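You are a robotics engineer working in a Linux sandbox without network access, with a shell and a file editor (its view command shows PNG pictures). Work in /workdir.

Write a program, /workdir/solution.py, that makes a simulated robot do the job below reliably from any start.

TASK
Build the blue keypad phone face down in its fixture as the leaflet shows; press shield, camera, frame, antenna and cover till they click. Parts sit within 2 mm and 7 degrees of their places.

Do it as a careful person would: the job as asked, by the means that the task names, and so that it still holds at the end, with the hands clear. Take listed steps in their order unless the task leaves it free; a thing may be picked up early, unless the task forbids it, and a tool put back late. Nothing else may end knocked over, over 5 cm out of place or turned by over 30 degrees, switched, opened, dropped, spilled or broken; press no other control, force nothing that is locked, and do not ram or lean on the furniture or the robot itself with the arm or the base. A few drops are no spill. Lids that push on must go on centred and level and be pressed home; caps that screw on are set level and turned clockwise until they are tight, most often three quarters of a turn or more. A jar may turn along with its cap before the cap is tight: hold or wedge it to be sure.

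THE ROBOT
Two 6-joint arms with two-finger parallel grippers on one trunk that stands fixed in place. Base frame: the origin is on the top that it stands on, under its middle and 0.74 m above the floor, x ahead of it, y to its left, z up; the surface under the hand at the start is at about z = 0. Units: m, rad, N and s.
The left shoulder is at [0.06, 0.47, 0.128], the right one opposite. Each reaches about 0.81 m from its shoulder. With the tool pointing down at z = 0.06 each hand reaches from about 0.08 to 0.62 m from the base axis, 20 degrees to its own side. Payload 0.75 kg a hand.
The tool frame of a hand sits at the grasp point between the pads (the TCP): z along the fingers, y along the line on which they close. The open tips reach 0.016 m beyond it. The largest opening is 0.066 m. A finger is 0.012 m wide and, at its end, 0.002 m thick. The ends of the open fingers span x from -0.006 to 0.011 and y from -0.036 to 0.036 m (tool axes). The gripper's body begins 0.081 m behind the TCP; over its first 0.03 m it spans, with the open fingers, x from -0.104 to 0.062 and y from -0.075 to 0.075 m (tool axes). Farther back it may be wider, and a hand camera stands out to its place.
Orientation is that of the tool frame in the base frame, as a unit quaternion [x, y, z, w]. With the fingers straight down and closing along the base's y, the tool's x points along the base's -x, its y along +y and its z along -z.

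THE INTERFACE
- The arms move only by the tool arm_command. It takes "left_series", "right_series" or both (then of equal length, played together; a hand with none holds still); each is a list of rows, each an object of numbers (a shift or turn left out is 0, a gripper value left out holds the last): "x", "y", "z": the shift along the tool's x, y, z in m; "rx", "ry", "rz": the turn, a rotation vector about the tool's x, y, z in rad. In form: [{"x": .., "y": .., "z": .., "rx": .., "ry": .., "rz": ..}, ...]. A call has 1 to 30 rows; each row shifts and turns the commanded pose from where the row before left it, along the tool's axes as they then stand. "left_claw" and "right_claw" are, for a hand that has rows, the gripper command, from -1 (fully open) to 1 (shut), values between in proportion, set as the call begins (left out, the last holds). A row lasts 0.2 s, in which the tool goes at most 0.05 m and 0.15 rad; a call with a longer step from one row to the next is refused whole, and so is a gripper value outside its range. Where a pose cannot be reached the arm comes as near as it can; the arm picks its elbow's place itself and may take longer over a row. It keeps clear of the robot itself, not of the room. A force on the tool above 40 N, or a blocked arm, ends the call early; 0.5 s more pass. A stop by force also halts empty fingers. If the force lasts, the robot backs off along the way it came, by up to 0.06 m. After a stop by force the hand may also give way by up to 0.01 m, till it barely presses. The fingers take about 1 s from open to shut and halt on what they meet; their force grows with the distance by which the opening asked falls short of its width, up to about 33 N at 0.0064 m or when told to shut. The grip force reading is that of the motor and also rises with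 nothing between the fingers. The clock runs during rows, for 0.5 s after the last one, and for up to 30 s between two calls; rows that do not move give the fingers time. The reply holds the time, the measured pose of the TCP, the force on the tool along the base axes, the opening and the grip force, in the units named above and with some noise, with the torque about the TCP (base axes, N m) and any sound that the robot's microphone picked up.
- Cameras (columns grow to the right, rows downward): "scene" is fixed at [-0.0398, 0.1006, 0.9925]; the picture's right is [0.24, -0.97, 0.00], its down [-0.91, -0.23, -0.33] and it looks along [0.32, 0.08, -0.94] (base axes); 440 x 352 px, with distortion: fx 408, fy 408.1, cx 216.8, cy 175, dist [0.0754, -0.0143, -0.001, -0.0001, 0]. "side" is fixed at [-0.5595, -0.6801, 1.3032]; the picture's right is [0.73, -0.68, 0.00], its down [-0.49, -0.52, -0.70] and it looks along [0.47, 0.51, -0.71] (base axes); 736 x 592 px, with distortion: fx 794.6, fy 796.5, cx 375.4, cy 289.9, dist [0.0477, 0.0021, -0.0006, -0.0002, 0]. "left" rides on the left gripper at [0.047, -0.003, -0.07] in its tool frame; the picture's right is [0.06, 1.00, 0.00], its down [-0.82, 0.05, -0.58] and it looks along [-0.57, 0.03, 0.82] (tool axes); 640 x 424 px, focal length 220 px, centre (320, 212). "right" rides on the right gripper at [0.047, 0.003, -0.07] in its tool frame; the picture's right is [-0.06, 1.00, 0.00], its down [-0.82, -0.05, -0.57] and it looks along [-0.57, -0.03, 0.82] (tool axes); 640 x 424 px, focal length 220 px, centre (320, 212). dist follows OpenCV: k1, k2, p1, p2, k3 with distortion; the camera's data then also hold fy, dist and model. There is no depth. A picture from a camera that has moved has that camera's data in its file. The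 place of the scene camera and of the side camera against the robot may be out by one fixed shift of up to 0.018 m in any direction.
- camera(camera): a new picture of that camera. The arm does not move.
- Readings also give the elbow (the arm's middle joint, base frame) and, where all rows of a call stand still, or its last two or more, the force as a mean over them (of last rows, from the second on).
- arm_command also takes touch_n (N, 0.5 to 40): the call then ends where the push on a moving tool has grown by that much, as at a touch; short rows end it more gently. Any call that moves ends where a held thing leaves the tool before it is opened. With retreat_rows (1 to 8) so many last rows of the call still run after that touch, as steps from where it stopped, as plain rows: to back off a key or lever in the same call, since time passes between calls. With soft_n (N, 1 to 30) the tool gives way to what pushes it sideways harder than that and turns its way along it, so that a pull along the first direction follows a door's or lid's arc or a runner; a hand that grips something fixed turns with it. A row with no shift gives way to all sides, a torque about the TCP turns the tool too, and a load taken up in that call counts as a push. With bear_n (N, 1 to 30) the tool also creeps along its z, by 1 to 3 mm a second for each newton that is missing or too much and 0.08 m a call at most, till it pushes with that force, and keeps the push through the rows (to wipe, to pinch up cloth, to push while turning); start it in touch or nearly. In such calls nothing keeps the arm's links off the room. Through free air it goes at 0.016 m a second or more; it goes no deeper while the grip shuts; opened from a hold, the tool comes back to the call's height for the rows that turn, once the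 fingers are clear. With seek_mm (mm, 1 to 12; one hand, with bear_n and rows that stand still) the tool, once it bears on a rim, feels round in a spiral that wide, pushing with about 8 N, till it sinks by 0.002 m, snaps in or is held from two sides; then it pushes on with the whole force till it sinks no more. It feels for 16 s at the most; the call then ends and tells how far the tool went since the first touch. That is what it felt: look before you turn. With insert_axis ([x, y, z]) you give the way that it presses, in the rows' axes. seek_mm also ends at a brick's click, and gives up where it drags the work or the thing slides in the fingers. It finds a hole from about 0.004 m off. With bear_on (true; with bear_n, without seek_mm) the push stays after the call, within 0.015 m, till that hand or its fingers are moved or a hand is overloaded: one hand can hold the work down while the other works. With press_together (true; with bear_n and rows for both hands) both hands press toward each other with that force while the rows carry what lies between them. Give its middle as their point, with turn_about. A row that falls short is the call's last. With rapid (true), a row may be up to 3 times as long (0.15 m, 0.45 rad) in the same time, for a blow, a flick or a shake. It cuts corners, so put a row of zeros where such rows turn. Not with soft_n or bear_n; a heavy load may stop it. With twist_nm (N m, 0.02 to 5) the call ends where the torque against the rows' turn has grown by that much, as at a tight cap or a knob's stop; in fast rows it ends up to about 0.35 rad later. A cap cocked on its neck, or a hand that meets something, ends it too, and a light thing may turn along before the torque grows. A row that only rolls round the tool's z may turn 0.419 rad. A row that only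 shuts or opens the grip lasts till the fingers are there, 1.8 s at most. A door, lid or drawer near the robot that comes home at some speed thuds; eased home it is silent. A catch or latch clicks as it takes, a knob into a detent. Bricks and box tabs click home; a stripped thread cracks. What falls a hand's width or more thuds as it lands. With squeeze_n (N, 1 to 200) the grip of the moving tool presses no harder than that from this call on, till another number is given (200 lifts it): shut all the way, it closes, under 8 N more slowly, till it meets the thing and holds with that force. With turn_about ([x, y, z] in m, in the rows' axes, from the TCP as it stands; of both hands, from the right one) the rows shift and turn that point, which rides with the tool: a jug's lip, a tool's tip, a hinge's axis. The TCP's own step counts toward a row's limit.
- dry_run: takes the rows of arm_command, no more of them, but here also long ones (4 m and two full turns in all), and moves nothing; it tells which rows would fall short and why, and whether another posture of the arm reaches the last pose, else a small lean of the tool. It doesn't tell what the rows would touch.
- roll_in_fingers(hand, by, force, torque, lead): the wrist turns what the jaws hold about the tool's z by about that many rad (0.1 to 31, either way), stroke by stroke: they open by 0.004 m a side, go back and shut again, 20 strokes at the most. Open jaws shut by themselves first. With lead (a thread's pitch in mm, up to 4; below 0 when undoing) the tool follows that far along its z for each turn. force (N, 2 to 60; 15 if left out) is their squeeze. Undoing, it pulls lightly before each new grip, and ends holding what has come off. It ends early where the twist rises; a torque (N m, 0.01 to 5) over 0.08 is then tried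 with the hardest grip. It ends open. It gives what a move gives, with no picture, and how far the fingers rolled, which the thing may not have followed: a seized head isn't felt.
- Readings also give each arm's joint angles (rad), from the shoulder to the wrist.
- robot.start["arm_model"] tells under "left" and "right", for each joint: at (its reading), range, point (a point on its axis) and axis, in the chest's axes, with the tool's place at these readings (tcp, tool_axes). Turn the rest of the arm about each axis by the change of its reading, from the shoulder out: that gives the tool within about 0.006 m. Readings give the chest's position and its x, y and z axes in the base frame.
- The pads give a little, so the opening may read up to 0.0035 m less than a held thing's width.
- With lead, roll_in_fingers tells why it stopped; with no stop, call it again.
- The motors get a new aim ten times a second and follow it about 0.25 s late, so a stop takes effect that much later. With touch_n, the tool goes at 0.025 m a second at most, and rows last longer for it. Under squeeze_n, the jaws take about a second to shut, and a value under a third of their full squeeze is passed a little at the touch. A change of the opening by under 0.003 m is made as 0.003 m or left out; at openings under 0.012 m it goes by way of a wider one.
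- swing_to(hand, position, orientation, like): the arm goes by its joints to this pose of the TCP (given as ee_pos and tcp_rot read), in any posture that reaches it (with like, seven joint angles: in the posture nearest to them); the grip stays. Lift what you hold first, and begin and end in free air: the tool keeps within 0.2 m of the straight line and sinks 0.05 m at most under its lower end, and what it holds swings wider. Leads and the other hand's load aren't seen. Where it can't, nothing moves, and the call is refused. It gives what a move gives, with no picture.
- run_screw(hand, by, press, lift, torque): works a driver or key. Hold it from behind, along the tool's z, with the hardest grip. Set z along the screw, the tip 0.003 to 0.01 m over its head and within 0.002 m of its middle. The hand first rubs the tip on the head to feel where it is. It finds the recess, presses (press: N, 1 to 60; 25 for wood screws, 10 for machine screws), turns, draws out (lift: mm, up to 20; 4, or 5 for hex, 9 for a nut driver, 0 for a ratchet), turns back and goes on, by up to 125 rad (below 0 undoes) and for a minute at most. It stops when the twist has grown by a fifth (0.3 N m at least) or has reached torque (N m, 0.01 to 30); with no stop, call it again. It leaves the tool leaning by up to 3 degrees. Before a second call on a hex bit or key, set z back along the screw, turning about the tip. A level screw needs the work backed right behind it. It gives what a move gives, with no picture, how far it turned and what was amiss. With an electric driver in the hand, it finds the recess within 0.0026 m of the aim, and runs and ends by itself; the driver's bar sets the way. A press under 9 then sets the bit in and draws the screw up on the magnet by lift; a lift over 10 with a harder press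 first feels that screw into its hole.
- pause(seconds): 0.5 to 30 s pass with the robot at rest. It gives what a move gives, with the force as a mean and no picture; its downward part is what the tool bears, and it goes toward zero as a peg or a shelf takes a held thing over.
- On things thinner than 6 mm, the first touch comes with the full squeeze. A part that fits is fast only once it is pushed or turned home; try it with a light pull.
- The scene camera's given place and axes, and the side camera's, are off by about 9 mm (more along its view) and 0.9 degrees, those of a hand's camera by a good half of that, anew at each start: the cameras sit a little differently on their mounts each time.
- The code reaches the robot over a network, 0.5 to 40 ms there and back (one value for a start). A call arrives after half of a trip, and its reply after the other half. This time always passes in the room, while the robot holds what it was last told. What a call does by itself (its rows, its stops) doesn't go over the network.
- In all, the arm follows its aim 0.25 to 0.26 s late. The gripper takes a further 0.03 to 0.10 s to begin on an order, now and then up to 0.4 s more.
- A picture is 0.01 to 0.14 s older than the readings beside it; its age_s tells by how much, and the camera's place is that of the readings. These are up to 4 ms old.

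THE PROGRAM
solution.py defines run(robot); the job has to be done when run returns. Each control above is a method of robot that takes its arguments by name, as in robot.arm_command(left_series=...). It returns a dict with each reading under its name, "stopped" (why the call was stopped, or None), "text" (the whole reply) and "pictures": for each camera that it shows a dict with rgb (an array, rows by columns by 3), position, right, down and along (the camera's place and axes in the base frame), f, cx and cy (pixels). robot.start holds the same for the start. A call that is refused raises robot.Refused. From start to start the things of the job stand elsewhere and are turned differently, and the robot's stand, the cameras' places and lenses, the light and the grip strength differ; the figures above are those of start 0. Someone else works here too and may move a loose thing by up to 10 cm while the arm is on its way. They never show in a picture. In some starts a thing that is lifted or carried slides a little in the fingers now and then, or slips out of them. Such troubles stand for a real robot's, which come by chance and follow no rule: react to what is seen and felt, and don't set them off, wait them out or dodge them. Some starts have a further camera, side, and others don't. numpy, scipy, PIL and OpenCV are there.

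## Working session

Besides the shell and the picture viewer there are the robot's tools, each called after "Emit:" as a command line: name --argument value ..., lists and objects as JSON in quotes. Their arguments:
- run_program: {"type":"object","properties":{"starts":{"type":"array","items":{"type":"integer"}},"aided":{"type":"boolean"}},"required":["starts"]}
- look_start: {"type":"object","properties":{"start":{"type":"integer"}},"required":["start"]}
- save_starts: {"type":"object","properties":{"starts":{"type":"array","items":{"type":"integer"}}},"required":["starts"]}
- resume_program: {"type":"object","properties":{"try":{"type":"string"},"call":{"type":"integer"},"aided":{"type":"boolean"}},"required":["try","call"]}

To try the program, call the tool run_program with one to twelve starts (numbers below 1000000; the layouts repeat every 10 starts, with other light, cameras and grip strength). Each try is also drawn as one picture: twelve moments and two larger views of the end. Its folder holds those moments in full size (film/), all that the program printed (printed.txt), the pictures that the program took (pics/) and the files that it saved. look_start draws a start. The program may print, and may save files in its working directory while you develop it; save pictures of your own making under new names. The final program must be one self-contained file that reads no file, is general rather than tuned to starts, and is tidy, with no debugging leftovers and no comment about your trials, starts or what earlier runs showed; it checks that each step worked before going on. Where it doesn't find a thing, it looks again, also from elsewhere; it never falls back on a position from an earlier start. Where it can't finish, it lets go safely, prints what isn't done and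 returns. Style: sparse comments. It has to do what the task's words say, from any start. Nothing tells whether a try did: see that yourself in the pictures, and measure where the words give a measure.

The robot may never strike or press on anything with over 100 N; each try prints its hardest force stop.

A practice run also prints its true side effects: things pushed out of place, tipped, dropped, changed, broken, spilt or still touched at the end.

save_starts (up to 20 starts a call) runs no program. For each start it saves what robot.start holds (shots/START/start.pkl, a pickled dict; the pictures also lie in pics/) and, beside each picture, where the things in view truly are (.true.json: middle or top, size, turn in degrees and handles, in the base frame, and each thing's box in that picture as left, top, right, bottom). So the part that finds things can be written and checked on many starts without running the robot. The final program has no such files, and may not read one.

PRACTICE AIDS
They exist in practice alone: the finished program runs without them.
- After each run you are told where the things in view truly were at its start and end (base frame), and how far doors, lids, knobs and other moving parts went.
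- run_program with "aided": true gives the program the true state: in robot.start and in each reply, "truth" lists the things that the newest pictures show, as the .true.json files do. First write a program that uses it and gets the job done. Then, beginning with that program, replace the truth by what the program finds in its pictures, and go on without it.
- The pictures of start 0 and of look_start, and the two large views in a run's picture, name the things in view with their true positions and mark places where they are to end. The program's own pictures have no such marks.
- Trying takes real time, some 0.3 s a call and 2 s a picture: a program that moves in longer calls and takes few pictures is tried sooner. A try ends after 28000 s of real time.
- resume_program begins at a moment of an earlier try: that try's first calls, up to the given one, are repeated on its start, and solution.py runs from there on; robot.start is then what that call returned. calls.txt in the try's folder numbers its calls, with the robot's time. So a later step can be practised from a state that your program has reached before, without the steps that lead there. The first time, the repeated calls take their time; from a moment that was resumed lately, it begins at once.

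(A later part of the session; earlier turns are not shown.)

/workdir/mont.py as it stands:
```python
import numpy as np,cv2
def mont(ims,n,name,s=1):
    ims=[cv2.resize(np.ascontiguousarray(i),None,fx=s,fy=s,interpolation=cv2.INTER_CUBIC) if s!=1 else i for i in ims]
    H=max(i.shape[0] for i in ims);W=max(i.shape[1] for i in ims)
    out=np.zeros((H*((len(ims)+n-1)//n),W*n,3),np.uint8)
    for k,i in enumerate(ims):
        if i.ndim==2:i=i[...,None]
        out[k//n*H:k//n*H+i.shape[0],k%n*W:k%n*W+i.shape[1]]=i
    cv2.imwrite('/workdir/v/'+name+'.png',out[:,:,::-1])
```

```bash
cd /workdir; cat z_dev.py rp.py sm.py ovs.py lg.sh; ls runs | tail -20
```

```text
# ======== dev only
import pickle, os, time
np.set_printoptions(precision=2, suppress=True, linewidth=200)
TN={'front shell':'front shell','display':'display module','key sheet':'key sheet','microphone':'microphone','earpiece':'earpiece','main board':'green main board','shield':'shield can','camera':'camera module','inner frame':'inner frame','torch':'torch lamp','motor':'vibration motor','ringer':'ringer speaker','battery':'white battery','antenna':'antenna block','back cover':'back cover'}
LOG=open('dev.txt','w') if not os.environ.get('NOLOG') else None
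def say(*a):
    print(*a,file=LOG,flush=True)
class Recorder:
    def __init__(s,robot,replay=()):
        s.robot=robot;s.Refused=robot.Refused;s.f=open('calls.pkl','wb');s.n=0;s.t=0;s.replay=iter(replay);s.truth={}
        first=next(s.replay,None);s.start=first if first else robot.start;pickle.dump(s.start,s.f)
    def __getattr__(s,name):
        def call(**k):
            old=next(s.replay,None)
            if old: assert old[0]==name,(s.n,old[0],name);r=old[2]
            else: r=getattr(s.robot,name)(**k)
            s.n+=1;s.t=r.get('time',s.t);s.last=r
            small=dict(r)
            if 'pictures' in r: small['pictures']={c:dict(p,rgb=cv2.imencode('.png',p['rgb'])[1]) for c,p in r['pictures'].items()}
            pickle.dump((name,k,small),s.f);s.f.flush()
            for t in r.get('truth') or []: s.truth[t['name']]=t
            extra=[l for l in r['text'].splitlines() if not l.startswith(('left_','right_','time','chest','picture','left joints','right joints','stops so far'))] if name!='camera' else []
            if r.get('stopped') or extra: say('  !',s.n,r.get('stopped'),extra)
            return r
        return call
def recorded(path,upto):
    with open(path,'rb') as f:
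        yield pickle.load(f)
        for i in range(upto):
            try: n,k,r=pickle.load(f)
            except EOFError: return
            if 'pictures' in r: r['pictures']={c:dict(p,rgb=cv2.imdecode(p['rgb'],1)) for c,p in r['pictures'].items()}
            yield n,k,r
def sketch(pic,bodies,s=2):
    im=cv2.resize(np.uint8(255*(pic.rgb/255)**.7),None,fx=s,fy=s,interpolation=cv2.INTER_CUBIC)
    big=Picture.__new__(Picture);big.__dict__=dict(pic.__dict__);big.f=pic.f*s;big.centre=(pic.centre+.5)*s-.5;big.size=pic.size*s
    hid=pic.fingers(s)
    if bodies:
        col,own,c,_=render(big,bodies,1)
        e=(np.abs(col[1:,1:]-col[:-1,1:]).sum(2)+np.abs(col[1:,1:]-col[1:,:-1]).sum(2))>12
        v,u=np.nonzero(e);v=v+c[1];u=u+c[0];k=(hid[v,u]==0)&((u+v)%3==0);im[v[k],u[k]]=(255,0,255)
    v,u=np.nonzero(hid-cv2.erode(hid,np.ones((3,3),np.uint8)));k=(u+v)%5==0;im[v[k],u[k]]=(0,255,255)
    return im
def wrap(cls,name,after=None,before=None):
    old=getattr(cls,name)
    def new(self,*a,**k):
        if before: before(self,*a,**k)
        r=old(self,*a,**k)
        if after: after(self,r,*a,**k)
        return r
    setattr(cls,name,new)
def label(job,b): return b.kind.name[:6] if hasattr(b,'kind') else 'fixt' if b is job.fixture else 'stands'
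def after_update(job,r,pic,*a):
    if getattr(job,'quiet',0): return
    R=job.left.robot;bs=job.in_view(pic);os.makedirs('ov',exist_ok=True)
    cv2.imwrite('ov/%04d.jpg'%R.n,sketch(pic,bs)[:,:,::-1],[cv2.IMWRITE_JPEG_QUALITY,88])
    say('  look',R.n,pic.arm.name[0],' '.join('%s %.2f/%d'%(label(job,b),b.match,b.seen) for b in bs if b.seen>5))
    p=getattr(job,'now',None)
    if p is not None:
        t=R.truth.get(TN[p.kind.name]);P=p.pose()
        say('      tips->part',six(inv(pic.arm.tips())@P),'seat->part',six(inv(job.seat_of(p)[0].pose()@job.seat_of(p)[1])@P),'open %.1f'%pic.opening,'F',pic.arm.force,
            *(('true',np.r_[t['centre'][:2],t['foot_top_z'][0]]*1000-P[:3,3],t['yaw'],t['tilt']) if t else ()))
def after_settle(arm,r,goal,*a,**k): say('  settle',arm.robot.n,r,arm.robot.n-arm.n0,six(inv(goal)@arm.tips()),'sag',arm.sag*1000)
def after_go(arm,r,*goals,**k): say('  go',arm.robot.n,'t=%.0f'%arm.robot.t,r,goals[-1][:3,3],six(inv(goals[-1])@arm.tips()))
def after_cal(job,r,arm,*a,**k): say('calibrated',arm.name,arm.linkage.state*1000,six(inv(arm.mount)@arm.camera.state),six(arm.wrist.state),six(arm.base.state),'doubt',arm.camera.doubt(arm.tool),'fingers',arm.tool.match)
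def after_disc(job,r,pic,body,*a): say('discover',job.left.robot.n,r,six(body.pose()));after_update(job,r,pic)
def step(name):
    def f(job,*a,**k):
        p=[x for x in a if isinstance(x,Part)]
        if p: job.now=p[0]
        say(name.upper(),job.left.robot.n,'t=%.0f'%job.left.robot.t,[x.kind.name if isinstance(x,Part) else x.name if isinstance(x,Arm) else x for x in a if not isinstance(x,(np.ndarray,Picture)) and (isinstance(x,(Part,Arm)) or not isinstance(x,Body))])
    return f
wrap(Job,'update',after_update);wrap(Job,'calibrate',after_cal);wrap(Job,'discover',after_disc)
def after_follow(job,r,pic,*a): job.quiet=0;after_update(job,r,pic)
wrap(Job,'follow',after_follow,lambda j,*a:setattr(j,'quiet',1))
wrap(Arm,'push',lambda a,r,f:say('  push',a.robot.n,f,r,'F',a.force,'tips',a.tips()[:3,3],'dq',(inverse(a.side,a.command)-inverse(a.side,a.reading)-a.sag)*1000))
wrap(Arm,'settle',after_settle,lambda a,*x,**k:setattr(a,'n0',a.robot.n));wrap(Arm,'go',after_go)
wrap(Arm,'grip',lambda a,r,o,*x,**k:say('  grip',a.robot.n,o,'->%.1f'%a.opening,a.robot.last[a.name+'_gripper_force']))
for _n in('pick','place','stage','press','seek','refind','nudge','install'):
    if hasattr(Job,_n): wrap(Job,_n,before=step(_n))
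"offline replay: from rp import *; job=replay(run)"
import glob,os,sys
os.makedirs('/tmp/rp',exist_ok=True);os.chdir('/tmp/rp');sys.path.insert(0,'/workdir')
exec(''.join(open(f).read() for f in sorted(glob.glob('/workdir/src/*.py')))+open('/workdir/z_dev.py').read())
from mont import mont
class End(BaseException): pass
class Dead:
    Refused=KeyError
    def __getattr__(s,n):
        def f(**k): raise End()
        return f
def calls(run,upto=10**6): return recorded(glob.glob(f'/workdir/runs/{run}/calls.pkl')[0],upto)
def replay(run,script,upto=10**6):
    job=Job(Recorder(Dead(),calls(run,upto)))
    try: script(job)
    except End: pass
    return job
import sys,re,glob
def vec(s): return [float(x) for x in s.split()]
for run in sys.argv[1:2]:
  for d in sorted(glob.glob(f'/workdir/runs/{run}*')):
    print('==',d.split('/')[-1]);steps=[];want=sys.argv[2] if len(sys.argv)>2 else ''
    for l in open(d+'/dev.txt'):
        w=l.split()
        if w and w[0].isupper() and w[0].isalpha(): steps.append([l,[]])
        elif steps: steps[-1][1].append(l)
    for head,ls in steps:
        w=head.split();names=re.findall(r"'([^']*)'",head)
        if w[0]=='INSTALL' or not re.search(want,head): continue
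        part=next((n for n in names if n not in('left','right')),'')
        looks=[]
        for a,b in zip(ls,ls[1:]):
            if a.startswith('  look') and 'tips->part' in b:
                v=[vec(x) for x in re.findall(r'\[([^\]]*)\]',b)];m=re.search(re.escape(part[:6].strip())+r' +([\d.]+)/',a);looks.append((m.group(1) if m else '-',v))
        f=lambda v,n=3:' '.join('%.1f'%x for x in v[:n])
        tries='+'.join(l.split()[3]+('' if 'True' in l else '!') for l in ls if l.startswith('  settle'))
        o='%s %s %s %s s%s m%s'%(w[0][:5],w[1],names[0][0] if names and names[0] in('left','right') else '',part[:6],tries,','.join(m[2:] for m,_ in looks))
        if looks and w[0]=='PICK': o+=' grip['+f(looks[-1][1][0],5)+']'
        if len(looks)>1 and w[0]=='PLACE' and names[0]=='left': o+=' grip['+f(looks[-2][1][0])+'] down['+f(looks[-2][1][1])+'] F%.0f'%looks[-2][1][2][2]+' end['+f(looks[-1][1][1],6)+']'
        if looks and w[0]=='PRESS': o+=' end['+f(looks[-1][1][1],6)+'] '+' '.join(b.split()[2]+'N' for a,b in zip(ls,ls[1:]) if 'snap' in a)
        if looks and len(looks[-1][1])>3: o+=' T['+f(looks[-1][1][3])+']'
        o+=''.join(' !!'+l[4:60].strip() for l in ls if l.startswith('  ! ') and not re.search('snap|stops so far[^,]*, the hardest at \d+ N.\]|every row|fall short',l))
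        o+=''.join(' ##'+l[2:90].strip() for l in ls if l.startswith('# '))
        print(o)
import sys,cv2,glob,pickle,numpy as np
from mont import mont
# ovs.py name cols x0,y0,x1,y1 scale raw(0/1) run:call ...
name,cols,box,s,raw=sys.argv[1],int(sys.argv[2]),list(map(int,sys.argv[3].split(','))),float(sys.argv[4]),int(sys.argv[5])
def shot(run,n):
    with open(f'/workdir/runs/{run}/calls.pkl','rb') as f:
        for i in range(n+1): c=pickle.load(f)
    p=list(c[2]['pictures'].values())[0];return cv2.imdecode(p['rgb'],1)
ims=[]
for a in sys.argv[6:]:
    run,n=a.split(':');n=int(n);x0,y0,x1,y1=box
    if raw: ims.append(cv2.resize(np.uint8(255*(shot(run,n)/255)**.7)[y0:y1,x0:x1],None,fx=s,fy=s,interpolation=cv2.INTER_CUBIC))
    if raw<2: ims.append(cv2.resize(cv2.imread(f'/workdir/runs/{run}/ov/{n:04d}.jpg')[2*y0:2*y1,2*x0:2*x1,::-1].copy(),None,fx=s/2,fy=s/2,interpolation=cv2.INTER_CUBIC))
mont(ims,cols,name)
#!/bin/sh
# lg.sh run from-call to-call
awk -v a=$2 -v b=$3 '{ if ($2 ~ /^[0-9]+$/) n=$2; if (n>=a && n<=b) print }' /workdir/runs/$1/dev.txt | grep -v 'stops so far: [0-9]*, the hardest at [0-9]* N.\]$' | sed 's/  */ /g; s/\[ /[/g' | cut -c1-${4:-170}
006_start7
007_start2
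007_start3
008_start0
008_start16
008_start2
009_start16
009_start2
010_start0
011_start0
011_start2
012_start2
013_start2
014_start0
014_start2
014_start7
015_start0
015_start7
016_start0
016_start7
```

```bash
cd /workdir; python -W ignore sm.py 014_start0; ls runs/014_start0/ov | tr '\n' ' '; cat x2.py
```

```text
== 014_start0
PICK 40 l front  s3+3 m68,64,59 grip[0.2 0.0 -1.3 0.3 0.2] T[-3.8 1.8 -0.2]
PLACE 53 l front  s2+6! m49,48,51,57,62 grip[0.1 0.0 -1.2] down[-0.5 0.2 0.5] F7 end[0.1 0.2 0.1 -0.1 -0.1 -0.1] T[-4.0 1.0 0.5]
PICK 70 l displa s3+5 m51,50,55 grip[0.2 -0.0 -0.3 -0.3 -0.2] T[-2.9 -0.3 -1.1]
PLACE 85 l displa s2+6! m68,69,69,67,68 grip[0.1 0.0 -0.3] down[0.2 0.3 -0.5] F6 end[0.1 0.3 -0.0 -0.0 0.1 0.2] T[-3.2 1.1 0.6]
PICK 102 l key sh s5+2 m74,77,74 grip[-0.8 0.0 -0.7 0.5 0.2] T[-3.4 0.3 -0.1]
PLACE 116 l key sh s2+1 m82,77,83,81,85 grip[-1.0 0.0 -0.5] down[0.2 0.7 3.4] F10 end[-0.2 0.2 -0.0 -0.1 0.1 -0.2] T[-4.8 0.8 0.5]
PICK 128 l microp s3+6! m87,81,65 grip[-0.5 -0.1 -1.7 -0.3 0.1] T[-3.4 -0.1 -0.8]
PLACE 144 l microp s2+2 m65,64,53,58,66 grip[-0.4 -0.0 -1.7] down[-0.0 0.2 3.3] F16 end[-0.2 -0.1 -0.0 0.0 -0.0 -0.0] T[-4.6 1.0 0.7]
PICK 157 l earpie s2+4 m82,82,64 grip[1.6 0.0 -0.3 -0.0 -0.0] T[-3.2 -0.4 -0.8]
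PLACE 170 l earpie s1+3 m73,61,50,51,42 grip[1.7 0.0 -0.3] down[-0.4 0.2 3.2] F11 end[0.1 -0.1 0.0 0.0 0.0 0.1] T[-4.1 0.8 0.4]
PICK 183 l main b s2+2 m75,72,75 grip[-8.4 0.1 1.2 0.2 -0.2] T[-5.3 0.8 -0.0]
PLACE 194 l main b s2+6! m65,63,54,56,54 grip[-8.5 0.1 1.3] down[-0.3 0.4 0.3] F6 end[-0.2 0.1 0.1 -0.2 -0.1 0.1] T[-4.4 0.6 0.3]
PICK 211 l shield s3+6! m67,65,74 grip[0.6 0.0 3.8 -0.1 0.1] T[-4.0 0.3 -0.7]
PLACE 227 l shield s2+5 m71,76,75,75,78 grip[0.5 0.0 3.8] down[-0.1 -0.5 3.9] F18 end[0.8 0.3 0.5 -0.0 1.1 0.2] T[-4.0 1.3 1.6]
PRESS 243  shield s2 m74,77 end[-0.2 -0.2 0.3 -0.2 2.4 -0.1] 18N T[-4.3 1.3 0.8]
PICK 258 r camera s3+3 m61,54,47 grip[0.5 -0.0 -2.3 0.2 0.1] T[-2.9 0.8 -0.5]
PLACE 272 r camera s1 m21,18,13,27 T[-2.8 -3.2 -0.8]
PICK 281 l camera s3+3 m54,55,50 grip[1.6 0.0 -2.5 1.0 -0.3] T[-2.6 -0.8 -2.4]
PLACE 295 l camera s1+5 m40,43,40,48,48 grip[1.7 0.1 -2.6] down[-0.3 0.7 2.1] F9 end[0.4 0.2 0.0 -0.0 0.1 -0.2] T[-3.6 0.8 1.9]
PRESS 310  camera s6! m44,57 end[0.5 0.2 0.1 -0.0 0.1 0.0] 12N T[-4.6 1.0 0.9]
PICK 329 l inner  s2+1 m70,71,69 grip[0.1 0.0 -0.2 0.3 0.1] T[-5.1 0.8 -0.7]
PLACE 339 l inner  s2+5 m65,66,63,61,63 grip[0.1 0.0 -0.2] down[-0.3 0.3 -0.0] F3 end[-0.3 0.2 -0.2 0.1 -0.1 0.0] T[-4.6 0.5 -0.9]
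PRESS 355  inner  s2+2+3 m63,57,71,68 end[-0.4 -0.0 -0.8 0.1 -0.1 -0.0] 24N T[-4.3 0.4 -1.3]
PICK 395 r torch s4+6 m62,56,59 grip[1.0 -0.0 -2.0 0.2 -0.1] T[-3.2 0.0 -0.3]
PLACE 413 r torch s1 m48,52,54,79 T[-3.3 -1.0 -0.8]
PICK 422 l torch s4+4 m82,80,65 grip[0.2 -0.0 -2.2 -0.3 0.0] T[-3.8 -0.2 -0.1]
PLACE 438 l torch s5+6! m53,72,74,76,79 grip[0.3 0.1 -2.3] down[-0.2 0.5 0.1] F3 end[-0.1 0.2 -0.0 -0.0 -0.0 0.0] T[-3.9 0.3 -0.6]
PICK 458 l motor s3+6! m50,52,60 grip[1.6 0.0 -0.2 -0.4 -0.1] T[-4.8 0.9 -0.3]
PLACE 474 l motor s2+5 m71,67,66,67,64 grip[1.7 -0.0 -0.1] down[0.6 0.5 1.6] F11 end[0.0 -0.1 0.0 0.0 -0.0 -0.0] T[-3.7 0.4 -0.3]
PICK 490 l ringer s1+3 m81,81,83 grip[0.2 0.0 -0.2 -0.1 0.1] T[-4.3 0.6 -0.0]
PLACE 501 l ringer s5+6! m76,66,65,68,80 grip[0.3 0.0 -0.3] down[0.2 0.5 2.1] F14 end[-0.0 0.3 -0.0 -0.0 0.0 0.1] T[-3.6 0.3 -0.1]
PICK 521 r batter s3+2 m76,76,80 grip[0.6 -0.1 -1.2 -0.8 -0.3] T[-4.0 0.5 -0.1]
PLACE 534 r batter s3 m77,78,81,79 T[-4.1 -0.6 -0.6]
PICK 545 l batter s3+2 m75,75,69 grip[0.0 -0.0 -3.3 -0.0 -1.0] T[-3.6 -1.3 -0.1]
PLACE 558 l batter s4+5 m68,69,69,80,88 grip[0.9 0.1 -3.7] down[0.8 -0.1 -0.3] F4 end[0.3 -0.1 -0.1 0.1 0.2 0.2] T[-3.9 -0.3 0.2]
PICK 576 l antenn s2+6! m68,61,60 grip[0.6 -0.0 -1.7 -0.0 0.1] T[-3.5 0.1 0.3]
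PLACE 591 l antenn s4+6! m64,54,49,59,63 grip[0.6 -0.1 -1.7] down[0.1 0.1 0.6] F6 end[0.3 0.2 0.0 -0.0 0.1 0.4] T[-4.3 1.2 1.3]
PRESS 610  antenn s1 m64,69 end[0.3 0.2 0.0 -0.0 0.1 0.5] 12N T[-4.2 1.2 0.3]
PICK 624 l back c s3+1 m79,79,81 grip[0.2 0.0 -2.5 0.4 -0.0] T[-5.0 1.5 1.0]
PLACE 635 l back c s3+6 m76,74,72,68,65 grip[0.3 0.0 -2.6] down[0.5 0.2 -0.5] F4 end[0.0 -0.1 -0.1 0.1 -0.1 0.2] T[-3.9 0.5 0.1]
PRESS 653  back c s2+1+6 m59,50,72,73 end[0.1 -0.2 -0.6 0.1 -0.1 0.1] 18N T[-3.8 0.6 -0.4]
0003.jpg 0006.jpg 0009.jpg 0012.jpg 0015.jpg 0018.jpg 0020.jpg 0023.jpg 0026.jpg 0029.jpg 0032.jpg 0035.jpg 0038.jpg 0043.jpg 0047.jpg 0053.jpg 0055.jpg 0058.jpg 0065.jpg 0067.jpg 0070.jpg 0073.jpg 0077.jpg 0085.jpg 0087.jpg 0090.jpg 0097.jpg 0099.jpg 0102.jpg 0105.jpg 0111.jpg 0116.jpg 0118.jpg 0121.jpg 0123.jpg 0125.jpg 0128.jpg 0131.jpg 0135.jpg 0144.jpg 0146.jpg 0149.jpg 0152.jpg 0154.jpg 0157.jpg 0160.jpg 0163.jpg 0170.jpg 0172.jpg 0174.jpg 0178.jpg 0180.jpg 0183.jpg 0186.jpg 0189.jpg 0194.jpg 0196.jpg 0199.jpg 0206.jpg 0208.jpg 0211.jpg 0214.jpg 0218.jpg 0227.jpg 0229.jpg 0232.jpg 0238.jpg 0240.jpg 0243.jpg 0246.jpg 0258.jpg 0262.jpg 0266.jpg 0272.jpg 0274.jpg 0276.jpg 0278.jpg 0281.jpg 0285.jpg 0289.jpg 0295.jpg 0297.jpg 0299.jpg 0305.jpg 0307.jpg 0310.jpg 0313.jpg 0329.jpg 0332.jpg 0335.jpg 0339.jpg 0341.jpg 0344.jpg 0350.jpg 0352.jpg 0355.jpg 0358.jpg 0370.jpg 0382.jpg 0395.jpg 0399.jpg 0404.jpg 0413.jpg 0415.jpg 0417.jpg 0419.jpg 0422.jpg 0426.jpg 0431.jpg 0438.jpg 0440.jpg 0446.jpg 0453.jpg 0455.jpg 0458.jpg 0461.jpg 0465.jpg 0474.jpg 0476.jpg 0479.jpg 0485.jpg 0487.jpg 0490.jpg 0493.jpg 0495.jpg 0501.jpg 0503.jpg 0509.jpg 0516.jpg 0518.jpg 0521.jpg 0525.jpg 0529.jpg 0534.jpg 0536.jpg 0540.jpg 0542.jpg 0545.jpg 0549.jpg 0553.jpg 0558.jpg 0560.jpg 0565.jpg 0571.jpg 0573.jpg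 0576.jpg 0579.jpg 0582.jpg 0591.jpg 0593.jpg 0598.jpg 0605.jpg 0607.jpg 0610.jpg 0613.jpg 0624.jpg 0627.jpg 0631.jpg 0635.jpg 0637.jpg 0641.jpg 0648.jpg 0650.jpg 0653.jpg 0656.jpg 0668.jpg 0679.jpg 0695.jpg def run(robot):
    job=Job(Recorder(robot));a=job.left;job.right.travel(PARK['right'],200)
    rng=np.random.default_rng(0)
    for spot in ((170,-70),(310,170)):
        G=frame(*spot,70,-90);a.travel(G);out=(np.array(spot)-(60,470));out=np.r_[out/norm(out),0];tan=np.cross((0,0,1),out)
        for h,r,fo,fl,n in ((6,0,1.6,0,2),(6,0,1.6,1,2),(6,0,1.6,-1,2),(6,0,1.6,2.2,2),(6,0,2.5,1.5,3),(6,0,-1.6,1.5,2),(6,5,0,1.5,2),(6,3,1,2,3)):
            A=[]
            for k in range(10):
                g=frame(*rng.uniform(-1,1,3))@G
                top=frame(*(out*r)[:2],h)@g;top[:3,:3]=twist((0,0,0,*np.radians(fo*tan+fl*out)))[:3,:3]@top[:3,:3]
                qa,qb=a.joints_for(top),a.joints_for(g)
                way=[qa]+[qa+(qb-qa)*(i+1)/n for i in range(n)]
                rows=a.rows_through(way[:1])+[{}]+a.rows_through(way[1:])
                a.send(rows+[{}]);A.append(six(inv(g)@a.tips()))
            say(spot,(h,r,fo,fl,n),'mean',np.mean(A,0)[:3],'sd',np.std(A,0,ddof=1),np.round((qb-qa)*1000))
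```

View /workdir/start0/pics/000_side.png

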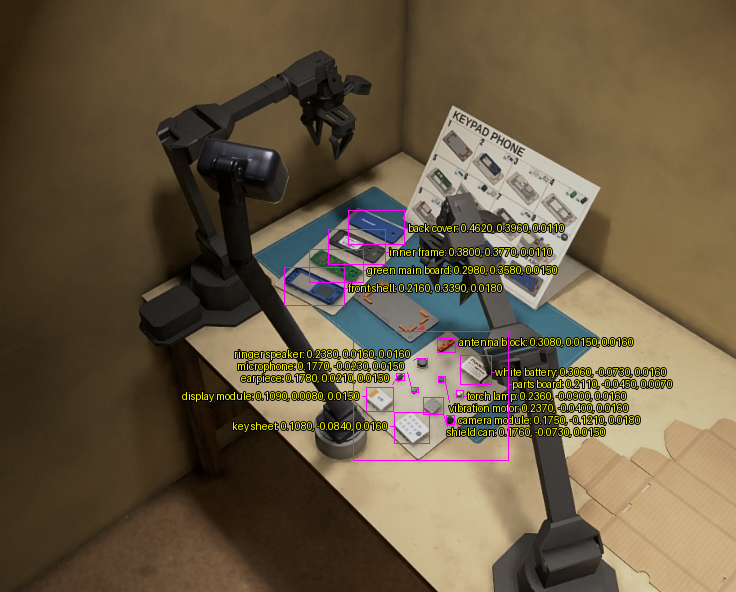

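```bash
cd /workdir; python -W ignore ovs.py a 4 220,170,420,370 2 1 014_start0:276 014_start0:278 014_start0:289 014_start0:299 014_start0:313 014_start0:329; ls v/a.png
```

```text
v/a.png
```

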